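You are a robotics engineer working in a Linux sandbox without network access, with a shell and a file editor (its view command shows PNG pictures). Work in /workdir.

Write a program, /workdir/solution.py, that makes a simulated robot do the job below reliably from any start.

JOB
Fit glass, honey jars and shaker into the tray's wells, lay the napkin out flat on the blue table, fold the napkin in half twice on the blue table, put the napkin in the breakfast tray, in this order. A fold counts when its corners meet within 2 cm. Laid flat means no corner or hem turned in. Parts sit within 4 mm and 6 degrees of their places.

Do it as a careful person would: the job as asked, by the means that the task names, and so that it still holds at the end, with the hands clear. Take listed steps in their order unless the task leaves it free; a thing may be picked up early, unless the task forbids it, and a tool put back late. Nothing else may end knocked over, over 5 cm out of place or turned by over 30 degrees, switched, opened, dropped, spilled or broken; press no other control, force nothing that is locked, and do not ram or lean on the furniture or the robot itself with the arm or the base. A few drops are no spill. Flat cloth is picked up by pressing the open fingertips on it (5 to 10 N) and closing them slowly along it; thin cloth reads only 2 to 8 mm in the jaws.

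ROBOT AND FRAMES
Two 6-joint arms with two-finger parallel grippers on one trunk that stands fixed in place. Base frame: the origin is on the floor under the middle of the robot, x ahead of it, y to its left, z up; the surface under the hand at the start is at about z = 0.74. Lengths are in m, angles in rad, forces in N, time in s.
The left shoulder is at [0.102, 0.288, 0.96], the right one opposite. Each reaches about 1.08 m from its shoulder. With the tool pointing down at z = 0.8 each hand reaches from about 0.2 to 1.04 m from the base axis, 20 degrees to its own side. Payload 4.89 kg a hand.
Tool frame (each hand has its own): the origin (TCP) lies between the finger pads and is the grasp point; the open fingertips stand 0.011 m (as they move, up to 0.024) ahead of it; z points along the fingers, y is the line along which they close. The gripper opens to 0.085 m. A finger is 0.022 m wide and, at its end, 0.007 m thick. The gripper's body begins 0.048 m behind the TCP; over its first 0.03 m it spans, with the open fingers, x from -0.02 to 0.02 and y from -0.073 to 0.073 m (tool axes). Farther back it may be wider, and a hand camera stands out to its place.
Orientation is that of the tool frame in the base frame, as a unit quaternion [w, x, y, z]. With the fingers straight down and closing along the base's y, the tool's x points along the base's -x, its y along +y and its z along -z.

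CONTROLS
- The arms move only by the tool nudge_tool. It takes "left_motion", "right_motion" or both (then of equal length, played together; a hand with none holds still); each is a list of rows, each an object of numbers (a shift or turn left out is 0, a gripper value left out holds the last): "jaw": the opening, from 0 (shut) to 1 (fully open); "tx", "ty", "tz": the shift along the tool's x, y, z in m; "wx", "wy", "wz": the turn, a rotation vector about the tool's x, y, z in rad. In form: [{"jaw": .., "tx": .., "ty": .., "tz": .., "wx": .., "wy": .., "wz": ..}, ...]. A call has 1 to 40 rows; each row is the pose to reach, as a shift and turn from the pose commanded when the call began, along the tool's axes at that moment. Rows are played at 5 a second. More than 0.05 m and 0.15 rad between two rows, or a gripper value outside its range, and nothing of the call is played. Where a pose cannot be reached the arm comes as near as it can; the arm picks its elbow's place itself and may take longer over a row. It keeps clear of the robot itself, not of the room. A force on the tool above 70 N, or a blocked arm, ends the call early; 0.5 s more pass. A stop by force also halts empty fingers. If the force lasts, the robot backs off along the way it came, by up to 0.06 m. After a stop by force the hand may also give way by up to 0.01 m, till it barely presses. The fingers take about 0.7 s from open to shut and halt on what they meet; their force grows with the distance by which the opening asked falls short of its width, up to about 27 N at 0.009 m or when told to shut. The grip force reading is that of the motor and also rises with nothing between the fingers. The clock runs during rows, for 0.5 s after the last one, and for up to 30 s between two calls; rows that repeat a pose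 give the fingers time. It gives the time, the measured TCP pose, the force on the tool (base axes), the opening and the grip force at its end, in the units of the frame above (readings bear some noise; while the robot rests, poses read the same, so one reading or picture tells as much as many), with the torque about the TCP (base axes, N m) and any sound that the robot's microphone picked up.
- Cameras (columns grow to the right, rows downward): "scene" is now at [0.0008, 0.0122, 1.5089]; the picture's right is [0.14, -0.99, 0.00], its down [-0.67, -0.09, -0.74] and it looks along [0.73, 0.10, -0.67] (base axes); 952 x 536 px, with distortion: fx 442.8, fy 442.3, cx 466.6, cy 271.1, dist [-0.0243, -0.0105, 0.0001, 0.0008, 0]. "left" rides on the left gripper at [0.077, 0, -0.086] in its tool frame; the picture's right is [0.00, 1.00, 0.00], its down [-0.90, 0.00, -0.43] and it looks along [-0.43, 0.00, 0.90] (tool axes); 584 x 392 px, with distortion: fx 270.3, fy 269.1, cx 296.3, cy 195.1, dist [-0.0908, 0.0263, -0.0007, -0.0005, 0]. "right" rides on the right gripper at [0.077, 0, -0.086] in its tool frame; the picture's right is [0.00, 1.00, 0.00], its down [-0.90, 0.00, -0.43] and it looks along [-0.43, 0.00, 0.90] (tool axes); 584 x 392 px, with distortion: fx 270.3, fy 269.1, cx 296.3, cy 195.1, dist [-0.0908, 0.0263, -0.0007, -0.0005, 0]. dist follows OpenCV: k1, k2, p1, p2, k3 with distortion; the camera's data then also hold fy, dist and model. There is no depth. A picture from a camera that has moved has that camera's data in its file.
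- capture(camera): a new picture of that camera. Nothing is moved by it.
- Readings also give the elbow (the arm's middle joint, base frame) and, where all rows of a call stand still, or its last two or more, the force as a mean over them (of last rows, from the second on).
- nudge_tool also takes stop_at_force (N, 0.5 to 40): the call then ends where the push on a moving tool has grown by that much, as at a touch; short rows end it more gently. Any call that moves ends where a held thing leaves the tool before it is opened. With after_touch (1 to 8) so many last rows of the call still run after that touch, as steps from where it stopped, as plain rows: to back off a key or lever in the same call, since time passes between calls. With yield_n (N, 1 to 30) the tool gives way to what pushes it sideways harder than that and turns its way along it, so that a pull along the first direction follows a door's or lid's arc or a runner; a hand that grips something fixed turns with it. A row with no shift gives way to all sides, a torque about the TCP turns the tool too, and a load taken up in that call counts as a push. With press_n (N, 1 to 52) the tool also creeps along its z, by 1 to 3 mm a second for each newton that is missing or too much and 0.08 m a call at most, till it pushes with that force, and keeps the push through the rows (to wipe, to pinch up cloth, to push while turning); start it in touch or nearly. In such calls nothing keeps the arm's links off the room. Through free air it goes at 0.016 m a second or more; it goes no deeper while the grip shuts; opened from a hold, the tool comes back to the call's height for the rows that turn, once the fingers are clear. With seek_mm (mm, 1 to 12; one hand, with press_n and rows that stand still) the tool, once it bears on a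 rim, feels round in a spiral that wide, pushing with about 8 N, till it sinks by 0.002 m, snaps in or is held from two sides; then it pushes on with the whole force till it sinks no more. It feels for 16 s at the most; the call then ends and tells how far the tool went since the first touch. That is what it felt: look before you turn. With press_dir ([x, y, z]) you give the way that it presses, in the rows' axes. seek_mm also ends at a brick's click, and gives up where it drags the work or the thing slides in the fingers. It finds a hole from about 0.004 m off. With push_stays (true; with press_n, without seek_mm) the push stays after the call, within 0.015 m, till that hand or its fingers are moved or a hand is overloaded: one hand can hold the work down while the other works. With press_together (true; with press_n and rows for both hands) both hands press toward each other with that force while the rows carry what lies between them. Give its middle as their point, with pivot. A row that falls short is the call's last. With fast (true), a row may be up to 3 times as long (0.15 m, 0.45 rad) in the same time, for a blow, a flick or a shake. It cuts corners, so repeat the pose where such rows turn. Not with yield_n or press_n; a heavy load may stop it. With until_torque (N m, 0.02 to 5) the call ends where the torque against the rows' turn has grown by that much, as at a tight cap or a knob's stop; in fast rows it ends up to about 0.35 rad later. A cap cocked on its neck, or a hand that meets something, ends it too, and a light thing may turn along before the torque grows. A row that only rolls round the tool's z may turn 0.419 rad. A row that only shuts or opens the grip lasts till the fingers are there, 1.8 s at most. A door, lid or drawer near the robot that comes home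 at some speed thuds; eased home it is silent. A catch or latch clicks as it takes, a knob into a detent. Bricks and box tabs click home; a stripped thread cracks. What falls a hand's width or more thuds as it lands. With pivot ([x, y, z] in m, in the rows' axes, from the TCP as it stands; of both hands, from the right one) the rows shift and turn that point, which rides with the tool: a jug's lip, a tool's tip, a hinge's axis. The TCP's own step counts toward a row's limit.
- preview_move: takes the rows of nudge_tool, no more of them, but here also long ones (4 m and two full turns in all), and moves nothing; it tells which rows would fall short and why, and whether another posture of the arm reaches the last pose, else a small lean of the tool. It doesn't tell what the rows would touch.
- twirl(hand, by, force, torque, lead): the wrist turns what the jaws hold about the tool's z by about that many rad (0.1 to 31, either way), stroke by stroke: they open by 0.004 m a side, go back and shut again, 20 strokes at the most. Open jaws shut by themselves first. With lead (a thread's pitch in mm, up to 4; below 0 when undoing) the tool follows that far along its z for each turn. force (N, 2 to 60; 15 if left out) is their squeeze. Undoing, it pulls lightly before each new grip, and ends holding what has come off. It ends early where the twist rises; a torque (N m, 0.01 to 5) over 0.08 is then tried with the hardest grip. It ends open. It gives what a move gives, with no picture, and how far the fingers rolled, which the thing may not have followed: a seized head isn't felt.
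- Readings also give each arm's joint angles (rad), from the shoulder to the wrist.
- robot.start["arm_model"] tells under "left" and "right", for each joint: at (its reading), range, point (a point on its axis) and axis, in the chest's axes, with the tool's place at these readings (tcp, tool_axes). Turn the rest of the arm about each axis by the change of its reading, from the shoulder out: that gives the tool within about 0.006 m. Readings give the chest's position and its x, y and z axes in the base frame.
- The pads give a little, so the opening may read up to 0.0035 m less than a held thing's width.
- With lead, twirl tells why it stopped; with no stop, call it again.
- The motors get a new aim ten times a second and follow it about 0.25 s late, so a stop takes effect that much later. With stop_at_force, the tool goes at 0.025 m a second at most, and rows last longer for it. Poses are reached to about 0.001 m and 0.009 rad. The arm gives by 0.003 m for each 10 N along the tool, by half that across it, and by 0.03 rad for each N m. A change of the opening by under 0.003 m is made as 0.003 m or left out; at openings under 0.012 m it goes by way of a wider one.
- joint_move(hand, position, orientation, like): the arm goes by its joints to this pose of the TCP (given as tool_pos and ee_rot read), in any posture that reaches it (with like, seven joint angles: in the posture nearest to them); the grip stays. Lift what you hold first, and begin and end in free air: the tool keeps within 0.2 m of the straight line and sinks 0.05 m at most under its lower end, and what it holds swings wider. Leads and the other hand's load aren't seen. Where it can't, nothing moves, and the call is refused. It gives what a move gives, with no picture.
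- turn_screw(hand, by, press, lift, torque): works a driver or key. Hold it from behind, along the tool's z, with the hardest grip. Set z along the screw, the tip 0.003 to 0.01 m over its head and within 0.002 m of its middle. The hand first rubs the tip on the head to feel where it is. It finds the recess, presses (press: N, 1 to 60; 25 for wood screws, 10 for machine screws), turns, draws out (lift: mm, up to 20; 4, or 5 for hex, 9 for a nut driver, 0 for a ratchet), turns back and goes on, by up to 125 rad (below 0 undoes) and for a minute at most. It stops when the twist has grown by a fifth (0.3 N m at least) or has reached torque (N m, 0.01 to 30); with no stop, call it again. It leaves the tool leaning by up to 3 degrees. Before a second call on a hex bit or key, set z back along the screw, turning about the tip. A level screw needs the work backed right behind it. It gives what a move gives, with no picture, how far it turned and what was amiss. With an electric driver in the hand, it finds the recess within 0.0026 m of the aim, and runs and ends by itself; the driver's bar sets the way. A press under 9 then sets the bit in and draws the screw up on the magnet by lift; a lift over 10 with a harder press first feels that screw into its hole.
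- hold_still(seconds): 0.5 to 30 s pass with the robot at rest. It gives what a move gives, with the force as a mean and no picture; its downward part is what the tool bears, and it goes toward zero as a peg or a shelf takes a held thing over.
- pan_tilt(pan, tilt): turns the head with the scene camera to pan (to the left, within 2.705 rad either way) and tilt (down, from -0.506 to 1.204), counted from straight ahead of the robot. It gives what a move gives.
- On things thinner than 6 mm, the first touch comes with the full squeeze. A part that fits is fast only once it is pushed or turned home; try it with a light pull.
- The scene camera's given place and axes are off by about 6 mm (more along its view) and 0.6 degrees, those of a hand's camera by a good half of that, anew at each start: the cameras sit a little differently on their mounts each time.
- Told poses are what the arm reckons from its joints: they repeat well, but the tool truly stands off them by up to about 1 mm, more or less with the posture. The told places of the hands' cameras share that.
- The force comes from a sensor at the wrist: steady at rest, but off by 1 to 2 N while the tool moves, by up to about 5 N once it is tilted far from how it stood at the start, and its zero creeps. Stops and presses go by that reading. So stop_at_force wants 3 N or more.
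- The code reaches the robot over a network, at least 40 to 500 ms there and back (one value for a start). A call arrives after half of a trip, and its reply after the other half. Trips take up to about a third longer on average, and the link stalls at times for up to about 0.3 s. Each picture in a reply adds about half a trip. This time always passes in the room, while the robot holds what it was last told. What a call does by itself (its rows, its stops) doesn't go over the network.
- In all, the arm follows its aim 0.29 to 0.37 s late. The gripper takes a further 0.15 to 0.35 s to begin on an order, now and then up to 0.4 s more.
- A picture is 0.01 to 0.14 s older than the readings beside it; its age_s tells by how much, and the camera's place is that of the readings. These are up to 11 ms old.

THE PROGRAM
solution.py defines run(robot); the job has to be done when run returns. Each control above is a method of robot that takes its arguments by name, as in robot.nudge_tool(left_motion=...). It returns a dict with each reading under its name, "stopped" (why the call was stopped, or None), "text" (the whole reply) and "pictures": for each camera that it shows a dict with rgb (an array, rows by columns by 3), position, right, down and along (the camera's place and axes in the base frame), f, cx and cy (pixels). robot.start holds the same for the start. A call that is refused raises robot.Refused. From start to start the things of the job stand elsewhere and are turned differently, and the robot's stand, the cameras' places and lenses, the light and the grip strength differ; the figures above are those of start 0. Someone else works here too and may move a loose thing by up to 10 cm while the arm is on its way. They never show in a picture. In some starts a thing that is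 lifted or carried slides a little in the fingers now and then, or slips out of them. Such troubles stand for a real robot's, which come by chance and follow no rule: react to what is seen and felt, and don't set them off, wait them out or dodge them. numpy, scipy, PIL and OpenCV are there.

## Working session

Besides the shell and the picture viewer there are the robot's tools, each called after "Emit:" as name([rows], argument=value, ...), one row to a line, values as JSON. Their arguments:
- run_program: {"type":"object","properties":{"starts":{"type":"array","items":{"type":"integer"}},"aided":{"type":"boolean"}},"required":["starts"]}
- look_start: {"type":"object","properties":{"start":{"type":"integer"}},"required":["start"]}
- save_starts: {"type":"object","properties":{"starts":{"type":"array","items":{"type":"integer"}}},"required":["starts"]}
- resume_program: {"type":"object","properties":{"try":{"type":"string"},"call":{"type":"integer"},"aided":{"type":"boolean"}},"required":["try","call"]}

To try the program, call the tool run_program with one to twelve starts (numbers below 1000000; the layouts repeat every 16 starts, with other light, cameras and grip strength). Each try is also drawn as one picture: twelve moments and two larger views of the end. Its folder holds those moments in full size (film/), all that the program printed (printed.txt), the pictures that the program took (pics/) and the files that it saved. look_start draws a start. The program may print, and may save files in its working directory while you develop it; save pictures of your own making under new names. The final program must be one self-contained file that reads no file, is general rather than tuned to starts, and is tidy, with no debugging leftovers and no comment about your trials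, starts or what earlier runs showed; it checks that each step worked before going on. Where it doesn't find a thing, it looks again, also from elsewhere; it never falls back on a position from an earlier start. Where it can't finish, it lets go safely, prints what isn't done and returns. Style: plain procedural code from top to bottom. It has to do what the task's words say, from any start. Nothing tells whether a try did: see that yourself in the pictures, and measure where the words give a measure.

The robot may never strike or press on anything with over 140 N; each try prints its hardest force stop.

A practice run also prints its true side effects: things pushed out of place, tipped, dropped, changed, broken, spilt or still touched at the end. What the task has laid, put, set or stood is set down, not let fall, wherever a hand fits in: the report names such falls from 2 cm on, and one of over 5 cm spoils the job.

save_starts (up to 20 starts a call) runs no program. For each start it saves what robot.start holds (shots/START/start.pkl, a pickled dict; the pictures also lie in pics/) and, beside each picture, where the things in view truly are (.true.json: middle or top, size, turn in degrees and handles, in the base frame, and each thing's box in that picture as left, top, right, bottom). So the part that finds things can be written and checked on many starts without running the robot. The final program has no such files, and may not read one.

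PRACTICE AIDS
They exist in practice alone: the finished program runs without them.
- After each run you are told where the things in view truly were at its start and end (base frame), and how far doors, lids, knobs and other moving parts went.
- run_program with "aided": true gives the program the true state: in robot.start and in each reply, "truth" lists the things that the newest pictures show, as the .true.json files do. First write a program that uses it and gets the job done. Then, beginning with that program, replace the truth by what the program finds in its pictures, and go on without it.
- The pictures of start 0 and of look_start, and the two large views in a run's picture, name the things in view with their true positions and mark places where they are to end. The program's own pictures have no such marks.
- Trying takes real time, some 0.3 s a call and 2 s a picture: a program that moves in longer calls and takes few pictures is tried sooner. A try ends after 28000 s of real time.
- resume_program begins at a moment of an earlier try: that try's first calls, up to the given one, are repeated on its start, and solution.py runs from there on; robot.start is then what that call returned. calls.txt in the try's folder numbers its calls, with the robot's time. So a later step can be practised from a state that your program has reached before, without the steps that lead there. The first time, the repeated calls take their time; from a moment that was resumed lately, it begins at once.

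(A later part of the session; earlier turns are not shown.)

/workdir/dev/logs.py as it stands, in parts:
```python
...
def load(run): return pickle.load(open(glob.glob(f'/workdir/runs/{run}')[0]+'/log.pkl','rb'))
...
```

Emit:
run_program(starts=[37,38,39,40,41,42,43,44,45,46,47,48])

```text
start 37: the program ran to its end; ended at 392 s after 217 calls; force stops 0; side effects: none; picture: runs/052_start37/film.png
truly, at the start (base frame, m): breakfast tray middle [0.819, 0.4, 0.755], turned -180.0 degrees; juice glass middle [0.889, 0.223, 0.783], turned -87.0 degrees; honey jar middle [0.788, 0.22, 0.77], turned -112.0 degrees; honey jar middle [0.849, 0.094, 0.77], turned -98.0 degrees; salt shaker middle [0.916, 0.119, 0.773], turned -112.0 degrees; napkin middle [0.823, -0.12, 0.759], its own corners [[0.855, -0.084, 0.74], [0.915, -0.179, 0.743], [0.846, -0.227, 0.741], [0.706, -0.003, 0.742]], 25% lying open; blue table top [0.89, 0.1, 0.74], turned 0.0 degrees; breakfast tray top [0.781, 0.4, 0.746], turned -180.0 degrees; burner grate middle [0.684, 0.877, 0.965], turned 0.0 degrees
truly, at the end (base frame, m): breakfast tray middle [0.902, 0.396, 0.755], turned -179.0 degrees; juice glass middle [1.026, 0.313, 0.789], turned -82.0 degrees; honey jar middle [1.022, 0.379, 0.776], turned -157.0 degrees; honey jar middle [1.021, 0.44, 0.776], turned -121.0 degrees; salt shaker middle [1.021, 0.496, 0.779], turned -95.0 degrees; napkin middle [0.86, 0.395, 0.749], its own corners [[0.774, 0.301, 0.747], [0.767, 0.309, 0.749], [0.769, 0.302, 0.749], [0.779, 0.3, 0.748]], 26% lying open; blue table top [0.89, 0.1, 0.74], turned 0.0 degrees; breakfast tray top [0.864, 0.395, 0.746], turned -179.0 degrees
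truly, parts that move: back right burner knob turns from 0 (shut) to 180 (open) degrees: 0 at the start, 0 to 0 on the way, 0 at the end
The job is done.

start 38: the program ran to its end; ended at 417 s after 216 calls; force stops 0; side effects: none; picture: runs/052_start38/film.png
truly, at the start (base frame, m): breakfast tray middle [0.851, 0.406, 0.755], turned -176.0 degrees; juice glass middle [0.912, 0.211, 0.783], turned -95.0 degrees; honey jar middle [0.79, 0.209, 0.77], turned -72.0 degrees; honey jar middle [0.87, 0.121, 0.77], turned -130.0 degrees; salt shaker middle [0.778, 0.119, 0.773], turned -74.0 degrees; napkin middle [0.823, -0.12, 0.759], its own corners [[0.855, -0.084, 0.74], [0.915, -0.179, 0.743], [0.846, -0.227, 0.741], [0.706, -0.003, 0.742]], 25% lying open; blue table top [0.89, 0.1, 0.74], turned 0.0 degrees; breakfast tray top [0.813, 0.404, 0.746], turned -176.0 degrees
truly, at the end (base frame, m): breakfast tray middle [0.904, 0.396, 0.755], turned -177.0 degrees; juice glass middle [1.03, 0.317, 0.789], turned -88.0 degrees; honey jar middle [1.026, 0.383, 0.776], turned -112.0 degrees; honey jar middle [1.022, 0.444, 0.776], turned -159.0 degrees; salt shaker middle [1.02, 0.5, 0.779], turned -45.0 degrees; napkin middle [0.862, 0.391, 0.748], its own corners [[0.779, 0.295, 0.747], [0.776, 0.299, 0.749], [0.776, 0.295, 0.748], [0.782, 0.294, 0.747]], 26% lying open; blue table top [0.89, 0.1, 0.74], turned 0.0 degrees; breakfast tray top [0.866, 0.394, 0.746], turned -177.0 degrees
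truly, parts that move: back right burner knob turns from 0 (shut) to 180 (open) degrees: 0 at the start, 0 to 0 on the way, 0 at the end
The job is done.

start 39: the program ran to its end; ended at 444 s after 218 calls; force stops 0; side effects: none; picture: runs/052_start39/film.png
truly, at the start (base frame, m): breakfast tray middle [0.826, 0.418, 0.755], turned 177.0 degrees; juice glass middle [0.902, 0.219, 0.783], turned -95.0 degrees; honey jar middle [0.783, 0.238, 0.77], turned -75.0 degrees; honey jar middle [0.894, 0.091, 0.77], turned -116.0 degrees; salt shaker middle [0.773, 0.12, 0.773], turned -110.0 degrees; napkin middle [0.823, -0.12, 0.759], its own corners [[0.855, -0.084, 0.74], [0.915, -0.179, 0.743], [0.846, -0.227, 0.741], [0.706, -0.003, 0.742]], 25% lying open; blue table top [0.89, 0.1, 0.74], turned 0.0 degrees; breakfast tray top [0.788, 0.419, 0.746], turned 177.0 degrees
truly, at the end (base frame, m): breakfast tray middle [0.826, 0.417, 0.755], turned 177.0 degrees; juice glass middle [0.944, 0.325, 0.789], turned -89.0 degrees; honey jar middle [0.945, 0.392, 0.776], turned -121.0 degrees; honey jar middle [0.949, 0.452, 0.776], turned -150.0 degrees; salt shaker middle [0.951, 0.51, 0.779], turned -24.0 degrees; napkin middle [0.786, 0.416, 0.748], its own corners [[0.695, 0.327, 0.747], [0.692, 0.333, 0.75], [0.693, 0.328, 0.749], [0.698, 0.326, 0.748]], 26% lying open; blue table top [0.89, 0.1, 0.74], turned 0.0 degrees; breakfast tray top [0.788, 0.419, 0.746], turned 177.0 degrees
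truly, parts that move: back right burner knob turns from 0 (shut) to 180 (open) degrees: 0 at the start, 0 to 0 on the way, 0 at the end
The job is done.

start 40: the program ran to its end; ended at 329 s after 207 calls; force stops 0; side effects: none; picture: runs/052_start40/film.png
truly, at the start (base frame, m): breakfast tray middle [0.808, 0.419, 0.755], turned 178.0 degrees; juice glass middle [0.947, 0.23, 0.783], turned -97.0 degrees; honey jar middle [0.844, 0.241, 0.77], turned -93.0 degrees; honey jar middle [0.903, 0.112, 0.77], turned -89.0 degrees; salt shaker middle [0.794, 0.163, 0.773], turned -108.0 degrees; napkin middle [0.823, -0.12, 0.759], its own corners [[0.855, -0.084, 0.74], [0.915, -0.179, 0.743], [0.846, -0.227, 0.741], [0.706, -0.003, 0.742]], 25% lying open; blue table top [0.89, 0.1, 0.74], turned 0.0 degrees; breakfast tray top [0.77, 0.42, 0.746], turned 178.0 degrees
truly, at the end (base frame, m): breakfast tray middle [0.808, 0.419, 0.755], turned 178.0 degrees; juice glass middle [0.928, 0.33, 0.789], turned -92.0 degrees; honey jar middle [0.929, 0.396, 0.776], turned -139.0 degrees; honey jar middle [0.93, 0.458, 0.776], turned -14.0 degrees; salt shaker middle [0.932, 0.513, 0.779], turned -28.0 degrees; napkin middle [0.765, 0.422, 0.748], its own corners [[0.674, 0.335, 0.747], [0.668, 0.339, 0.749], [0.667, 0.335, 0.748], [0.675, 0.335, 0.747]], 26% lying open; blue table top [0.89, 0.1, 0.74], turned 0.0 degrees; breakfast tray top [0.771, 0.42, 0.746], turned 178.0 degrees
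truly, parts that move: back right burner knob turns from 0 (shut) to 180 (open) degrees: 0 at the start, 0 to 0 on the way, 0 at the end
The job is done.

start 41: the program ran to its end; ended at 417 s after 254 calls; force stops 0; side effects: none; picture: runs/052_start41/film.png
truly, at the start (base frame, m): breakfast tray middle [0.835, 0.414, 0.755], turned 178.0 degrees; juice glass middle [0.907, 0.229, 0.783], turned -87.0 degrees; honey jar middle [0.769, 0.229, 0.77], turned -97.0 degrees; honey jar middle [0.925, 0.145, 0.77], turned -122.0 degrees; salt shaker middle [0.882, 0.056, 0.773], turned -97.0 degrees; napkin middle [0.823, -0.12, 0.759], its own corners [[0.855, -0.084, 0.74], [0.915, -0.179, 0.743], [0.846, -0.227, 0.741], [0.706, -0.003, 0.742]], 25% lying open; blue table top [0.89, 0.1, 0.74], turned 0.0 degrees; breakfast tray top [0.797, 0.415, 0.746], turned 178.0 degrees
truly, at the end (base frame, m): breakfast tray middle [0.836, 0.413, 0.755], turned 178.0 degrees; juice glass middle [0.954, 0.323, 0.789], turned -81.0 degrees; honey jar middle [0.956, 0.389, 0.776], turned -142.0 degrees; honey jar middle [0.958, 0.45, 0.776], turned -156.0 degrees; salt shaker middle [0.959, 0.507, 0.779], turned -15.0 degrees; napkin middle [0.793, 0.416, 0.749], its own corners [[0.698, 0.335, 0.747], [0.694, 0.337, 0.749], [0.695, 0.331, 0.748], [0.7, 0.333, 0.747]], 26% lying open; blue table top [0.89, 0.1, 0.74], turned 0.0 degrees; breakfast tray top [0.798, 0.414, 0.746], turned 178.0 degrees
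truly, parts that move: back right burner knob turns from 0 (shut) to 180 (open) degrees: 0 at the start, 0 to 0 on the way, 0 at the end
The job is done.

start 42: the program ran to its end; ended at 420 s after 215 calls; force stops 0; side effects: none; picture: runs/052_start42/film.png
truly, at the start (base frame, m): breakfast tray middle [0.849, 0.423, 0.755], turned 179.0 degrees; juice glass middle [0.928, 0.219, 0.783], turned -78.0 degrees; honey jar middle [0.786, 0.233, 0.77], turned -89.0 degrees; honey jar middle [0.88, 0.125, 0.77], turned -86.0 degrees; salt shaker middle [0.804, 0.103, 0.773], turned -109.0 degrees; napkin middle [0.823, -0.12, 0.759], its own corners [[0.855, -0.084, 0.74], [0.915, -0.179, 0.743], [0.846, -0.227, 0.741], [0.706, -0.003, 0.742]], 25% lying open; blue table top [0.89, 0.1, 0.74], turned 0.0 degrees; breakfast tray top [0.811, 0.423, 0.746], turned 179.0 degrees
truly, at the end (base frame, m): breakfast tray middle [0.849, 0.423, 0.755], turned 179.0 degrees; juice glass middle [0.969, 0.334, 0.789], turned -72.0 degrees; honey jar middle [0.97, 0.402, 0.776], turned -135.0 degrees; honey jar middle [0.97, 0.462, 0.776], turned -121.0 degrees; salt shaker middle [0.972, 0.518, 0.779], turned -23.0 degrees; napkin middle [0.807, 0.42, 0.748], its own corners [[0.718, 0.331, 0.747], [0.715, 0.334, 0.75], [0.716, 0.33, 0.749], [0.715, 0.331, 0.748]], 26% lying open; blue table top [0.89, 0.1, 0.74], turned 0.0 degrees; breakfast tray top [0.811, 0.423, 0.746], turned 179.0 degrees
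truly, parts that move: back right burner knob turns from 0 (shut) to 180 (open) degrees: 0 at the start, 0 to 0 on the way, 0 at the end
The job is done.

start 43: the program ran to its end; ended at 395 s after 217 calls; force stops 0; side effects: none; picture: runs/052_start43/film.png
truly, at the start (base frame, m): breakfast tray middle [0.807, 0.425, 0.755], turned -180.0 degrees; juice glass middle [0.916, 0.215, 0.783], turned -68.0 degrees; honey jar middle [0.751, 0.196, 0.77], turned -76.0 degrees; honey jar middle [0.927, 0.135, 0.77], turned -78.0 degrees; salt shaker middle [0.861, 0.067, 0.773], turned -66.0 degrees; napkin middle [0.823, -0.12, 0.759], its own corners [[0.855, -0.084, 0.74], [0.915, -0.179, 0.743], [0.846, -0.227, 0.741], [0.706, -0.003, 0.742]], 25% lying open; blue table top [0.89, 0.1, 0.74], turned 0.0 degrees; breakfast tray top [0.769, 0.424, 0.746], turned -180.0 degrees
truly, at the end (base frame, m): breakfast tray middle [0.807, 0.432, 0.755], turned 180.0 degrees; juice glass middle [0.927, 0.345, 0.789], turned -61.0 degrees; honey jar middle [0.928, 0.414, 0.776], turned -113.0 degrees; honey jar middle [0.928, 0.474, 0.776], turned -116.0 degrees; salt shaker middle [0.928, 0.53, 0.779], turned 25.0 degrees; napkin middle [0.766, 0.429, 0.749], its own corners [[0.676, 0.339, 0.747], [0.671, 0.344, 0.749], [0.674, 0.338, 0.749], [0.681, 0.338, 0.748]], 26% lying open; blue table top [0.89, 0.1, 0.74], turned 0.0 degrees; breakfast tray top [0.769, 0.432, 0.746], turned 180.0 degrees
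truly, parts that move: back right burner knob turns from 0 (shut) to 180 (open) degrees: 0 at the start, 0 to 0 on the way, 0 at the end
The job is done.

start 44: the program ran to its end; ended at 343 s after 211 calls; force stops 0; side effects: none; picture: runs/052_start44/film.png
truly, at the start (base frame, m): breakfast tray middle [0.855, 0.424, 0.755], turned -179.0 degrees; juice glass middle [0.898, 0.229, 0.783], turned -100.0 degrees; honey jar middle [0.807, 0.215, 0.77], turned -91.0 degrees; honey jar middle [0.904, 0.089, 0.77], turned -142.0 degrees; salt shaker middle [0.784, 0.147, 0.773], turned -65.0 degrees; napkin middle [0.823, -0.12, 0.759], its own corners [[0.855, -0.084, 0.74], [0.915, -0.179, 0.743], [0.846, -0.227, 0.741], [0.706, -0.003, 0.742]], 25% lying open; blue table top [0.89, 0.1, 0.74], turned 0.0 degrees; breakfast tray top [0.817, 0.423, 0.746], turned -179.0 degrees
truly, at the end (base frame, m): breakfast tray middle [0.855, 0.424, 0.755], turned -179.0 degrees; juice glass middle [0.977, 0.339, 0.789], turned -94.0 degrees; honey jar middle [0.975, 0.406, 0.776], turned -108.0 degrees; honey jar middle [0.975, 0.466, 0.776], turned -171.0 degrees; salt shaker middle [0.974, 0.523, 0.779], turned 21.0 degrees; napkin middle [0.812, 0.422, 0.748], its own corners [[0.723, 0.332, 0.747], [0.719, 0.332, 0.749], [0.721, 0.329, 0.748], [0.726, 0.332, 0.747]], 27% lying open; blue table top [0.89, 0.1, 0.74], turned 0.0 degrees; breakfast tray top [0.817, 0.423, 0.746], turned -179.0 degrees
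truly, parts that move: back right burner knob turns from 0 (shut) to 180 (open) degrees: 0 at the start, 0 to 0 on the way, 0 at the end
The job is done.

start 45: the program ran to its end; ended at 367 s after 207 calls; force stops 0; side effects: none; picture: runs/052_start45/film.png
truly, at the start (base frame, m): breakfast tray middle [0.82, 0.413, 0.755], turned -176.0 degrees; juice glass middle [0.926, 0.216, 0.783], turned -89.0 degrees; honey jar middle [0.819, 0.229, 0.77], turned -86.0 degrees; honey jar middle [0.906, 0.118, 0.77], turned -108.0 degrees; salt shaker middle [0.758, 0.17, 0.773], turned -61.0 degrees; napkin middle [0.823, -0.12, 0.759], its own corners [[0.855, -0.084, 0.74], [0.915, -0.179, 0.743], [0.846, -0.227, 0.741], [0.706, -0.003, 0.742]], 25% lying open; blue table top [0.89, 0.1, 0.74], turned 0.0 degrees; breakfast tray top [0.782, 0.41, 0.746], turned -176.0 degrees
truly, at the end (base frame, m): breakfast tray middle [0.82, 0.413, 0.755], turned -176.0 degrees; juice glass middle [0.946, 0.334, 0.789], turned -84.0 degrees; honey jar middle [0.941, 0.401, 0.776], turned -80.0 degrees; honey jar middle [0.938, 0.461, 0.776], turned -28.0 degrees; salt shaker middle [0.934, 0.516, 0.779], turned 24.0 degrees; napkin middle [0.778, 0.414, 0.748], its own corners [[0.697, 0.318, 0.747], [0.689, 0.322, 0.749], [0.692, 0.315, 0.748], [0.698, 0.318, 0.747]], 26% lying open; blue table top [0.89, 0.1, 0.74], turned 0.0 degrees; breakfast tray top [0.782, 0.41, 0.746], turned -176.0 degrees
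truly, parts that move: back right burner knob turns from 0 (shut) to 180 (open) degrees: 0 at the start, 0 to 0 on the way, 0 at the end
The job is done.

start 46: the program ran to its end; ended at 340 s after 210 calls; force stops 0; side effects: none; picture: runs/052_start46/film.png
truly, at the start (base frame, m): breakfast tray middle [0.861, 0.432, 0.755], turned 180.0 degrees; juice glass middle [0.914, 0.222, 0.783], turned -99.0 degrees; honey jar middle [0.805, 0.25, 0.77], turned -79.0 degrees; honey jar middle [0.881, 0.122, 0.77], turned -98.0 degrees; salt shaker middle [0.814, 0.178, 0.773], turned -62.0 degrees; napkin middle [0.823, -0.12, 0.759], its own corners [[0.855, -0.084, 0.74], [0.915, -0.179, 0.743], [0.846, -0.227, 0.741], [0.706, -0.003, 0.742]], 25% lying open; blue table top [0.89, 0.1, 0.74], turned 0.0 degrees; breakfast tray top [0.823, 0.432, 0.746], turned 180.0 degrees
truly, at the end (base frame, m): breakfast tray middle [0.861, 0.432, 0.755], turned 180.0 degrees; juice glass middle [0.983, 0.345, 0.789], turned -94.0 degrees; honey jar middle [0.982, 0.412, 0.776], turned -120.0 degrees; honey jar middle [0.982, 0.474, 0.776], turned -24.0 degrees; salt shaker middle [0.982, 0.529, 0.779], turned 3.0 degrees; napkin middle [0.818, 0.431, 0.748], its own corners [[0.723, 0.348, 0.747], [0.723, 0.349, 0.749], [0.723, 0.345, 0.748], [0.726, 0.345, 0.747]], 26% lying open; blue table top [0.89, 0.1, 0.74], turned 0.0 degrees; breakfast tray top [0.823, 0.432, 0.746], turned 180.0 degrees
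truly, parts that move: back right burner knob turns from 0 (shut) to 180 (open) degrees: 0 at the start, 0 to 0 on the way, 0 at the end
The job is done.

start 47: the program ran to its end; ended at 384 s after 214 calls; force stops 0; side effects: none; picture: runs/052_start47/film.png
truly, at the start (base frame, m): breakfast tray middle [0.835, 0.431, 0.755], turned 179.0 degrees; juice glass middle [0.932, 0.21, 0.783], turned -94.0 degrees; honey jar middle [0.818, 0.206, 0.77], turned -85.0 degrees; honey jar middle [0.895, 0.095, 0.77], turned -102.0 degrees; salt shaker middle [0.829, 0.111, 0.773], turned -97.0 degrees; napkin middle [0.823, -0.12, 0.759], its own corners [[0.855, -0.084, 0.74], [0.915, -0.179, 0.743], [0.846, -0.227, 0.741], [0.706, -0.003, 0.742]], 25% lying open; blue table top [0.89, 0.1, 0.74], turned 0.0 degrees; breakfast tray top [0.797, 0.432, 0.746], turned 179.0 degrees
truly, at the end (base frame, m): breakfast tray middle [0.835, 0.431, 0.755], turned 179.0 degrees; juice glass middle [0.956, 0.344, 0.789], turned -89.0 degrees; honey jar middle [0.956, 0.411, 0.776], turned -130.0 degrees; honey jar middle [0.955, 0.473, 0.776], turned -26.0 degrees; salt shaker middle [0.956, 0.527, 0.779], turned -11.0 degrees; napkin middle [0.793, 0.431, 0.749], its own corners [[0.706, 0.338, 0.747], [0.699, 0.347, 0.749], [0.704, 0.34, 0.749], [0.711, 0.338, 0.748]], 27% lying open; blue table top [0.89, 0.1, 0.74], turned 0.0 degrees; breakfast tray top [0.797, 0.432, 0.746], turned 179.0 degrees
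truly, parts that move: back right burner knob turns from 0 (shut) to 180 (open) degrees: 0 at the start, 0 to 0 on the way, 0 at the end
The job is done.

start 48: the program ran to its end; ended at 365 s after 208 calls; force stops 0; side effects: none; picture: runs/052_start48/film.png
truly, at the start (base frame, m): breakfast tray middle [0.878, 0.423, 0.755], turned -180.0 degrees; juice glass middle [0.939, 0.218, 0.783], turned -108.0 degrees; honey jar middle [0.807, 0.239, 0.77], turned -107.0 degrees; honey jar middle [0.906, 0.116, 0.77], turned -121.0 degrees; salt shaker middle [0.81, 0.12, 0.773], turned -73.0 degrees; napkin middle [0.823, -0.12, 0.759], its own corners [[0.855, -0.084, 0.74], [0.915, -0.179, 0.743], [0.846, -0.227, 0.741], [0.706, -0.003, 0.742]], 25% lying open; blue table top [0.89, 0.1, 0.74], turned 0.0 degrees; breakfast tray top [0.84, 0.423, 0.746], turned -180.0 degrees
truly, at the end (base frame, m): breakfast tray middle [0.878, 0.423, 0.755], turned -180.0 degrees; juice glass middle [1.0, 0.337, 0.789], turned -103.0 degrees; honey jar middle [0.998, 0.404, 0.776], turned -153.0 degrees; honey jar middle [0.999, 0.464, 0.776], turned -155.0 degrees; salt shaker middle [0.999, 0.521, 0.779], turned -55.0 degrees; napkin middle [0.835, 0.422, 0.748], its own corners [[0.746, 0.332, 0.747], [0.741, 0.336, 0.75], [0.743, 0.331, 0.749], [0.747, 0.332, 0.748]], 27% lying open; blue table top [0.89, 0.1, 0.74], turned 0.0 degrees; breakfast tray top [0.84, 0.423, 0.746], turned -180.0 degrees
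truly, parts that move: back right burner knob turns from 0 (shut) to 180 (open) degrees: 0 at the start, 0 to 0 on the way, 0 at the end
The job is done.
```

View /workdir/runs/052_start37/film.png

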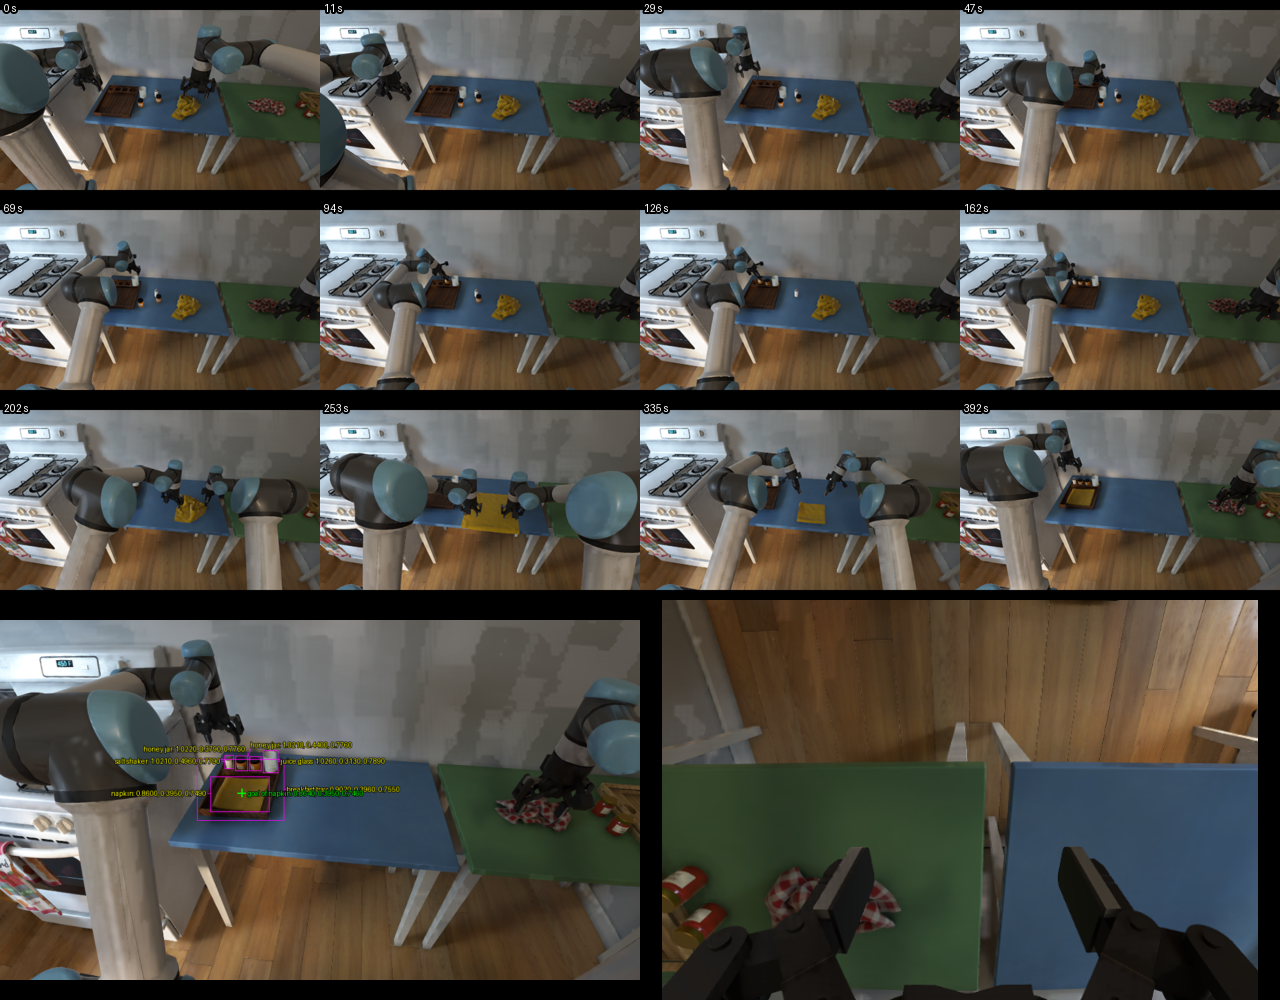

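```bash
cd /workdir && ls runs/052_start37 runs/052_start37/film; ls runs/052_start37/pics | head -8; ls runs/052_start37/pics | wc -l; head -30 runs/052_start37/calls.txt | cut -c1-150; python3 -c "
import json,glob
f=glob.glob('shots/0/**/*scene*.true.json',recursive=True)+glob.glob('pics/*scene*.true.json')
print(f[:2]); 
d=json.load(open(f[0]))
for t in (d if isinstance(d,list) else d.get('things',d)): print(str(t)[:420])"
```

```text
runs/052_start37:
calls.txt
film
film.png
pics
printed.txt
solution.py

runs/052_start37/film:
00_0s.png
01_11s.png
02_29s.png
03_47s.png
04_69s.png
05_94s.png
06_126s.png
07_162s.png
08_202s.png
09_253s.png
10_335s.png
11_392s.png
000_left.json
000_left.png
000_right.json
000_right.png
000_scene.json
000_scene.png
002_left.json
002_left.png
162
1 2.4 s nudge_tool
2 2.7 s capture
3 3.0 s capture
4 5.0 s capture
5 5.3 s capture
6 10.6 s nudge_tool
7 10.9 s capture
8 11.3 s capture
9 11.7 s capture
10 14.1 s nudge_tool
11 14.3 s capture
12 14.7 s capture
13 20.0 s nudge_tool
14 20.2 s capture
15 22.4 s nudge_tool
16 22.6 s capture
17 23.5 s capture
18 28.8 s nudge_tool
19 29.0 s capture
20 29.4 s capture
21 34.6 s nudge_tool
22 34.9 s capture
23 37.2 s nudge_tool
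24 37.4 s capture
25 40.7 s nudge_tool
26 41.0 s capture
27 44.7 s nudge_tool
28 46.6 s nudge_tool
29 46.8 s capture
30 48.1 s nudge_tool
['shots/0/pics/000_scene.true.json']
{'name': 'breakfast tray', 'centre': [0.878, 0.423, 0.755], 'size': [0.332, 0.26, 0.03], 'yaw': -180.0, 'tilt': 0, 'foot_top_z': [0.74, 0.77], 'box': [288, 208, 422, 302]}
{'name': 'juice glass', 'centre': [0.939, 0.218, 0.783], 'size': [0.058, 0.057, 0.085], 'yaw': -108.0, 'tilt': 0, 'foot_top_z': [0.74, 0.825], 'box': [428, 215, 451, 252]}
{'name': 'honey jar', 'centre': [0.807, 0.239, 0.77], 'size': [0.042, 0.042, 0.06], 'yaw': -107.0, 'tilt': 0, 'foot_top_z': [0.74, 0.8], 'box': [413, 255, 431, 283]}
{'name': 'honey jar', 'centre': [0.906, 0.116, 0.77], 'size': [0.042, 0.042, 0.06], 'yaw': -121.0, 'tilt': 0, 'foot_top_z': [0.74, 0.8], 'box': [467, 235, 484, 262]}
{'name': 'salt shaker', 'centre': [0.81, 0.12, 0.773], 'size': [0.03, 0.03, 0.067], 'yaw': -73.0, 'tilt': 0, 'foot_top_z': [0.74, 0.807], 'box': [463, 259, 476, 285]}
{'name': 'napkin', 'centre': [0.823, -0.12, 0.759], 'corners': [[0.706, -0.003, 0.742], [0.673, -0.079, 0.759], [0.846, -0.227, 0.741], [0.938, -0.102, 0.744]], 'top_z': 0.797, 'own_corners': [[0.855, -0.084, 0.74], [0.915, -0.179, 0.743], [0.846, -0.227, 0.741], [0.706, -0.003, 0.742]], 'lies_open': 0.25, 'box': [516, 251, 607, 329]}
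{'name': 'blue table', 'top': [0.89, 0.1, 0.74], 'size': [0.56, 0.94], 'yaw': 0.0}
{'name': 'breakfast tray', 'top': [0.84, 0.423, 0.746], 'size': [0.24, 0.244], 'yaw': -180.0}
{'name': 'back right burner knob', 'centre': [0.522, 0.836, 0.869], 'handles': [[0.511, 0.836, 0.869]], 'moves': 'turns', 'axis': [-1.0, 0.0, 0.0], 'pivot': [0.535, 0.836, 0.869], 'now': 0.0, 'shut_open': [0.0, 180.0], 'box': [113, 288, 125, 310]}
```

```bash
cd /workdir && python3 - <<'Q'
import glob,json,numpy as np
from PIL import Image,ImageDraw
rows=[]
for st in (37,38):
    fs=sorted(glob.glob(f'runs/052_start{st}/pics/*_left.png'))
    fs=[f for f in fs if 16<=int(f.split('/')[-1][:3])<=48][:12]
    ims=[]
    for f in fs:
        im=Image.open(f).convert('RGB').resize((219,147)); j=json.load(open(f[:-3]+'json'))
        ImageDraw.Draw(im).text((2,2),f"{st}:{f.split('/')[-1][:3]} z{j['position'][2]:.2f}",fill=(255,255,0)); ims.append(np.array(im))
    ims+=[0*ims[0]]*(12-len(ims))
    rows+= [np.hstack(ims[:6]),np.hstack(ims[6:])]
Image.fromarray(np.vstack(rows)).save('v/a.png')
Q
```

```text
(no output)
```

View /workdir/v/a.png

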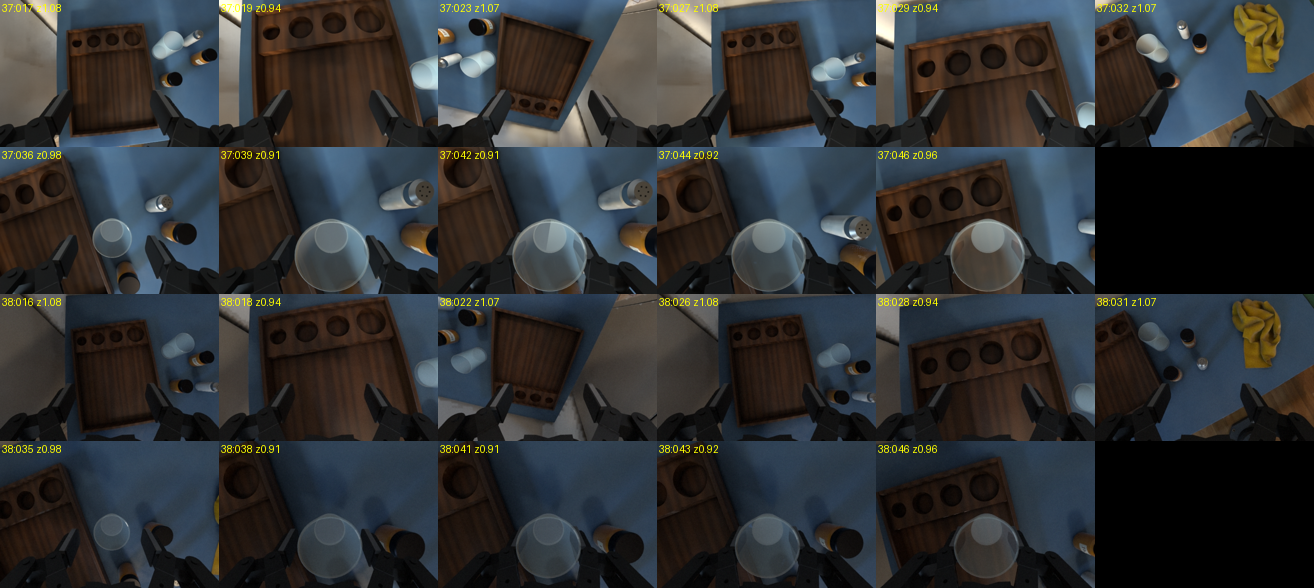

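```bash
cd /workdir && cat > dev/gap.py <<'Q'
import sys,glob,re,numpy as np
np.set_printoptions(linewidth=200,suppress=True,precision=1)
A={}
for d in sorted(sum((glob.glob(f'/workdir/runs/{a}*') for a in sys.argv[1:]),[])):
    L=[l for l in open(d+'/dev.txt') if ' PIC ' in l and 'corners' in l]
    get=lambda l: np.array(eval(l[l.index('corners')+8:].split(';')[0]))*1000
    f=[get(l) for l in L if 'look_at_napkin<fold<' in l][-2:]
    e=[get(l) for l in L if 'look_at_napkin<bring_to_edge<fold' in l][-1:]
    e2=[get(l) for l in L if 'look_at_napkin<bring_to_edge<put_in' in l][-1:]
    t=[get(l) for l in L if 'look_at_napkin<put_in_tray' in l][-1:]
    if len(f)<2 or not t: continue
    order=np.argsort(t[0][:,2]+1e-3*f[1][:,2])
    # layers by history: after fold 1, left pair and right pair; the one that had been near is on top
    flat=[get(l) for l in L if 'look_at_napkin<lay_flat' in l][-1]
    near=flat[:,0]<flat[:,0].mean(); left=flat[:,1]>flat[:,1].mean()
    idx=lambda n,l: int(np.flatnonzero((near==n)&(left==l))[0])
    FR,NR,NL,FL=idx(False,False),idx(True,False),idx(True,True),idx(False,True)
    row=[]
    row+=list((f[0][NR]-f[0][FR])[:2])+list((f[0][NL]-f[0][FL])[:2])
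    for c in (f[1],e2[0]):
        row+=[v for k in (NR,NL,FL) for v in (c[k]-c[FR])[:2]]
    c=t[0]; row+=[v for k in (NR,NL,FL) for v in ((c[k]-c[FR])[:2]@np.array([[0,1],[-1,0]]))]
    mx=lambda c: np.linalg.norm(c[:,None,:2]-c[:,:2],axis=2).max()
    row+=[mx(f[1]),mx(c)]
    A[d[-11:]]=row
M=np.array(list(A.values()))
print('cols: f1 NR-FR, NL-FL | f2 NR NL FL (-FR) | at edge | tray (table axes) | max f2, tray')
for k,r in A.items(): print(k[:3],k[-2:],' '.join('%3d'%x+(' |' if i in (3,9,15,21) else '') for i,x in enumerate(np.round(r))))
for n,r in (('mean  ',M.mean(0)),('sd    ',M.std(0))): print(n,' '.join('%3.0f'%x+(' |' if i in (3,9,15,21) else '') for i,x in enumerate(r)))
Q
python3 dev/gap.py 041 051
```

```text
cols: f1 NR-FR, NL-FL | f2 NR NL FL (-FR) | at edge | tray (table axes) | max f2, tray
041 16  -2  -5   0   0 |   8   4   5   7   6   7 |   7   3   4   7   5   7 |   5   2   4   6   4   6 |   9   7
041 17  -1  -5   0   3 |   7   3   5   4   2   4 |   7   4   5   4   2   4 |   5   1   3   2   3   3 |   8   5
041 19  -1  -6   2   0 |   7   4   0   5   1   7 |   7   3   0   4   1   6 |   5   2   1   4   1   6 |   8   6
041 20  -3  -5  -3   3 |   6   3   3   6   2   4 |   6   3   3   6   2   4 |   5   2   4   4   4   3 |   7   6
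041 21   2  -3  -4   3 |   8   0   5   8   3   5 |   8   1   5   9   3   5 |   6   0   4   7   2   4 |   9   8
041 22  -2  -1  -8   5 |   1   2   9  11   5   2 |   1   3   8  11   5   3 |   2   1   6  11   6   4 |  14  13
041 23   2  -7   1   0 |   6   0   6   6   6   7 |   7  -1   6   6   7   7 |   6  -1   6   5   6   6 |   9   8
041 24  -1  -2  -1   2 |   2   1   1   6  -1   4 |   3   1   2   5   0   4 |   3   0   2   5   1   4 |   6   5
051 25   0   0   0   5 |   2   1   1  -2  -4  -2 |   2   1   1  -2  -4  -3 |   3   2   4   0   2   1 |   7   4
051 26  -3  -3  -9   5 |   3   3   8  12   4   4 |   3   4   8  12   4   5 |   4   2   7  10   6   4 |  14  12
051 27  -3  -6  -2   2 |   7   5   7  10   6   8 |   6   5   6  11   5   9 |   4   1   4   6   3   6 |  12   7
051 28   2  -3  -5   4 |   4   0   4   6   1   2 |   4  -1   5   5   2   1 |   5   0   6   5   4   2 |   7   8
051 29  -4  -6  -3   2 |   6   3   7   8   7   5 |   7   2   8   8   8   5 |   4   1   4   7   3   5 |  11   8
051 30   5  -5  -3   4 |   4  -3   3   3   0   1 |   4  -3   3   4   0   1 |   3  -2   2   3   1   2 |   6   5
051 31  -1  -4  -3   3 |   4   1  -1   6  -4   3 |   4   2   0   7  -3   4 |   3   1   0   6  -1   4 |   8   6
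051 32   3   1  -7   5 |   0  -2   5   9   0   2 |   0  -2   5   9   0   2 |   2  -1   6   8   4   2 |  12  10
051 33   2  -3  -8   5 |   2  -1   7   8   2   1 |   2  -1   7   8   3   1 |   4   0   7   8   6   3 |  11  11
051 34   1  -4   5   0 |   5   0   4   7   4  12 |   5   0   4   7   5  13 |   4   0   4   7   3  11 |  13  11
051 35  -1  -2  -5   6 |   1   2   5   7   1   3 |   2   2   6   7   2   3 |   4   1   6   6   5   3 |   9   8
051 36   2  -5  -6   4 |   8  -2   9   7   7   3 |   8  -3  10   6   8   2 |   6  -1   7   7   7   5 |  11  10
mean    -0  -4  -3   3 |   5   1   5   7   2   4 |   5   1   5   7   3   4 |   4   1   4   6   4   4 |  10   8
sd       2   2   4   2 |   3   2   3   3   3   3 |   2   2   3   3   3   3 |   1   1   2   2   2   2 |   3   2
```

```bash
cd /workdir && grep -l "left the tool" runs/*/dev.txt | head -20; for f in $(grep -l "left the tool" runs/*/dev.txt | head -8); do echo == $f; grep -m1 -B2 -A3 "left the tool" $f | cut -c1-230; done; cat dev/c6.py dev/c10.py; grep -n "fold_over\|look_at_napkin<fold\|look_at_napkin<lay" runs/051_start27/dev.txt | cut -c1-70 | head -30
```

```text
runs/015_start8/dev.txt
runs/017_start12/dev.txt
runs/018_start0/dev.txt
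runs/027_start0/dev.txt
runs/035_start14/dev.txt
runs/036_start2/dev.txt
runs/038_start7/dev.txt
runs/038_start8/dev.txt
runs/046_start7/dev.txt
== runs/015_start8/dev.txt
[25] PIC 13 left grasp_thing<fit_into_well break [0.808, 0.419] z 0.74; juice [0.947, 0.23] z 0.74; honey [0.844, 0.241] z 0.74; honey [0.903, 0.112] z 0.74; salt  [0.794, 0.163] z 0.74; napkin open 0.25 top 0.797 corners [[0.855,
[26] nudge 1 set_jaws t 38.9  l [0.9472, 0.2317, 0.8086] w 0.0564 
[27] nudge 8 fit_into_well t 40.8  l [0.9003, 0.3024, 0.857] w 0.0003 stopped in row 5 (left hand): the held thing left the tool; the commanded pose is now the measured one
[28] nudge 1 set_jaws t 42.6  l [0.9004, 0.302, 0.8573] w 0.0632 
[29] nudge 1 let_go t 43.7  l [0.9002, 0.302, 0.8805] w 0.0632 
[30] PIC 14 left fit_into_well break [0.808, 0.419] z 0.74; juice [0.949, 0.23] z 0.74; honey [0.844, 0.241] z 0.74; honey [0.903, 0.112] z 0.74; salt  [0.794, 0.163] z 0.74; napkin open 0.25 top 0.797 corners [[0.855, -0.084, 0.7
== runs/017_start12/dev.txt
[88] PIC 34 left grasp_thing<fit_into_well break [0.855, 0.424] z 0.74; juice [0.978, 0.339] z 0.746; honey [0.974, 0.407] z 0.746; honey [0.975, 0.468] z 0.746; salt  [0.784, 0.147] z 0.74; napkin open 0.25 top 0.797 corners [[0.
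[89] nudge 1 set_jaws t 149.6  l [0.784, 0.1486, 0.7937] w 0.03 
[90] nudge 15 fit_into_well t 151.3  l [0.8065, 0.2159, 0.8416] w 0.0 stopped in row 5 (left hand): the held thing left the tool; the commanded pose is now the measured one
[91] nudge 1 set_jaws t 153.1  l [0.8065, 0.216, 0.8418] w 0.0347 
[92] nudge 1 let_go t 154.3  l [0.8063, 0.2162, 0.8789] w 0.0347 
[93] PIC 35 left fit_into_well break [0.855, 0.424] z 0.74; juice [0.978, 0.339] z 0.746; honey [0.974, 0.407] z 0.746; honey [0.975, 0.468] z 0.746; salt  [0.779, 0.198] z 0.734 TILT 90; napkin open 0.25 top 0.797 corners [[0.855
== runs/018_start0/dev.txt
[111] PIC 2 right  napkin open 0.25 top 0.796 corners [[0.855, -0.084, 0.74], [0.916, -0.178, 0.743], [0.848, -0.228, 0.75], [0.703, -0.002, 0.742]]
[112] nudge 3 rise t 153.4  l [0.7118, -0.0269, 0.8822] w 0.0003 r [0.8376, -0.2085, 0.8815] w 0.0021 
[113] nudge 13 carry t 155.6  l [0.7673, 0.0444, 1.0617] w 0.0 r [0.8072, -0.1883, 1.0618] w 0.0021 stopped in row 7 (left hand): the held thing left the tool; the commanded pose is now the measured one
[114] PIC 3 scene  napkin open 0.22 top 1.046 corners [[0.856, -0.083, 0.741], [0.944, -0.2, 0.741], [0.802, -0.208, 1.043], [0.699, -0.126, 0.741]]
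[115] nudge 9 carry t 158.4  l [0.9807, 0.1133, 1.1486] w 0.0 r [0.981, -0.213, 1.1481] w 0.0021 
[116] PIC 4 scene  napkin open 0.1 top 1.146 corners [[0.959, -0.167, 0.741], [1.115, -0.239, 0.822], [0.983, -0.229, 1.125], [0.996, -0.19, 0.806]]
== runs/027_start0/dev.txt
[187] PIC 7 left  napkin open 0.2 top 0.79 corners [[0.821, 0.132, 0.745], [0.823, 0.124, 0.747], [0.851, 0.095, 0.741], [0.829, 0.128, 0.744]]
[188] nudge 6 press_and_set t 347.8 {'press_n': 20, 'press_dir': [0.007031829014684937, -0.009918474732360998, 0.9999260858881981]} l [0.7512, 0.0397, 0.7542] w 0.0663 
[189] nudge 2 rise t 348.8  l [0.7503, 0.0398, 0.8068] w 0.0597 stopped in row 2 (left hand): the held thing left the tool; the commanded pose is now the measured one
[190] PIC 8 left  napkin open 0.25 top 0.768 corners [[0.828, 0.134, 0.741], [0.833, 0.127, 0.744], [0.862, 0.098, 0.741], [0.84, 0.13, 0.741]]
[191] nudge 4 pinch t 350.4  l [0.7503, -0.04, 0.7645] w 0.06 
[192] nudge 19 press_and_set t 358.2 {'press_n': 4, 'press_dir': [4.00119235532178e-06, -0.0028288429952125736, 0.9999959988076448]} l [0.7504, -0.04, 0.767] w 0.0039 
== runs/035_start14/dev.txt
[47] PIC 21 left carry_to_tray<fit_into_well break [0.861, 0.432] z 0.74; juice [0.983, 0.346] z 0.746; honey [0.833, 0.267] z 0.748; honey [0.881, 0.122] z 0.74; salt  [0.814, 0.178] z 0.74; napkin open 0.25 top 0.797 corners [[0
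edge kept honey jar [0.0001, 0.0002, 0.0] 0.14239999651908875
[48] nudge 9 carry_to_tray t 60.6  l [0.902, 0.4135, 0.8357] w 0.0157 stopped in row 9 (left hand): the held thing left the tool; the commanded pose is now the measured one
[49] PIC 22 left carry_to_tray<fit_into_well break [0.861, 0.432] z 0.74; juice [0.983, 0.346] z 0.746; honey [0.883, 0.368] z 0.746; honey [0.881, 0.122] z 0.74; salt  [0.814, 0.178] z 0.74; napkin open 0.25 top 0.797 corners [[0
[50] nudge 1 set_jaws t 62.3  l [0.902, 0.4139, 0.8355] w 0.0477 
[51] nudge 2 let_go t 63.4  l [0.9023, 0.4137, 0.8798] w 0.0477 
== runs/036_start2/dev.txt
[132] nudge 19 carry t 214.3  l [0.982, 0.1471, 1.1438] w 0.0027 r [0.98, -0.1488, 1.1446] w 0.007 
[133] PIC 51 scene spread_by_corners<lay_flat napkin open 0.11 top 1.156 corners [[1.003, 0.177, 0.84], [1.027, -0.163, 0.817], [0.996, -0.142, 1.107], [1.002, 0.157, 1.111]]
[134] nudge 24 carry t 216.1  l [0.917, 0.1712, 1.0795] w 0.002 r [0.9173, -0.1716, 1.079] w 0.0 stopped in row 5 (right hand): the held thing left the tool; the commanded pose is now the measured one
[135] nudge 1 set_jaws t 218.5  l [0.9167, 0.1713, 1.0806] w 0.0402 r [0.917, -0.1715, 1.0794] w 0.0402 
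[136] nudge 2 release_cloth t 219.6  l [0.8935, 0.1701, 1.1065] w 0.0402 r [0.8941, -0.1704, 1.1056] w 0.0402 
[137] nudge 11 look_at_napkin t 222.6  l [0.6699, -0.0008, 1.1675] w 0.085 r [0.5495, -0.4501, 1.0396] w 0.085 
== runs/038_start7/dev.txt
[141] PIC 50 scene hangs_open<spread_by_corners<lay_flat napkin open 0.08 top 1.15 corners [[0.991, 0.159, 0.8], [1.038, -0.19, 0.819], [0.996, -0.17, 1.109], [1.002, 0.15, 1.099]]
edge hang 1.0
[142] nudge 18 carry t 237.8  l [0.709, 0.1578, 0.8691] w 0.0 r [0.7083, -0.158, 0.8695] w 0.0023 stopped in row 15 (left hand): the held thing left the tool; the commanded pose is now the measured one
[143] nudge 4 carry t 239.6  l [0.6527, 0.1588, 0.7777] w 0.0 r [0.6529, -0.1589, 0.7776] w 0.0023 
[144] nudge 1 set_jaws t 241.3  l [0.6526, 0.1587, 0.7777] w 0.04 r [0.6529, -0.1587, 0.7776] w 0.0403 
[145] nudge 3 release_cloth t 242.7  l [0.6425, 0.1595, 0.8694] w 0.04 r [0.6429, -0.1592, 0.8694] w 0.0403 
== runs/038_start8/dev.txt
[25] nudge 1 set_jaws t 38.2  l [0.9467, 0.2313, 0.8053] w 0.0561 
[26] PIC 14 left grasp_thing<fit_into_well break [0.808, 0.419] z 0.74; juice [0.948, 0.231] z 0.74; honey [0.844, 0.241] z 0.74; honey [0.903, 0.112] z 0.74; salt  [0.794, 0.163] z 0.74; napkin open 0.25 top 0.797 corners [[0.855
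[27] nudge 8 carry_to_tray t 41.0  l [0.9089, 0.2769, 0.85] w 0.0 stopped in row 5 (left hand): the held thing left the tool; the commanded pose is now the measured one
[28] PIC 15 left carry_to_tray<fit_into_well break [0.808, 0.419] z 0.74; juice [0.939, 0.246] z 0.74; honey [0.844, 0.241] z 0.74; honey [0.903, 0.112] z 0.74; salt  [0.794, 0.163] z 0.74; napkin open 0.25 top 0.797 corners [[0.8
[29] nudge 1 set_jaws t 43.4  l [0.909, 0.2768, 0.8501] w 0.0636 
[30] nudge 1 let_go t 44.6  l [0.9086, 0.2767, 0.8808] w 0.0636 
def _main(robot):
    restore(robot); napkin_outline(take_picture('scene'))
    outline = lay_flat(); print('flat', W.calls, end='; ')
    for k in (1, 2):
        outline = fold(outline, k)
        if outline is None: return
    put_in_tray(outline)
def _main(robot):
    restore(robot)
    take_picture('scene'); set_jaws(left=0.04, right=0.04); take_picture('scene'); take_picture('left')
    robot.hold_still(seconds=2); take_picture('scene')
    backs = {hand: pose(hand)[0] - 0.035 * pose(hand)[1][:, 2] for hand in SIDE}
    move(**{hand: (p, pose(hand)[1]) for hand, p in backs.items()}); take_picture('scene')
    move(**{hand: (above(p, 0.13), pose(hand)[1]) for hand, p in backs.items()}); take_picture('scene')
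122:[109] PIC 44 left look_at_napkin<lay_flat<do_the_job napkin open 0
154:[134] PIC 49 left look_at_napkin<lay_flat<do_the_job napkin open 0
159:[139] PIC 50 left look_at_napkin<lay_flat<do_the_job napkin open 0
168:[145] nudge 12 fold_over t 236.3  l [0.5808, 0.2439, 0.9386] w 0.0
174:[151] PIC 52 left follow_far_end<fold_over<fold<do_the_job napkin 
175:[152] PIC 53 right follow_far_end<fold_over<fold<do_the_job napkin
178:[154] PIC 54 left follow_far_end<fold_over<fold<do_the_job napkin 
179:[155] PIC 55 right follow_far_end<fold_over<fold<do_the_job napkin
182:[157] PIC 56 left follow_far_end<fold_over<fold<do_the_job napkin 
183:[158] PIC 57 right follow_far_end<fold_over<fold<do_the_job napkin
189:[163] PIC 58 left look_at_napkin<fold<do_the_job napkin open 0.5 t
198:[169] nudge 12 fold_over t 279.8  l [0.5755, 0.1551, 0.9407] w 0.0
204:[175] PIC 60 left follow_far_end<fold_over<fold<do_the_job napkin 
205:[176] PIC 61 right follow_far_end<fold_over<fold<do_the_job napkin
208:[178] PIC 62 left follow_far_end<fold_over<fold<do_the_job napkin 
209:[179] PIC 63 right follow_far_end<fold_over<fold<do_the_job napkin
212:[181] PIC 64 left follow_far_end<fold_over<fold<do_the_job napkin 
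213:[182] PIC 65 right follow_far_end<fold_over<fold<do_the_job napkin
219:[187] PIC 66 left look_at_napkin<fold<do_the_job napkin open 0.26 
```

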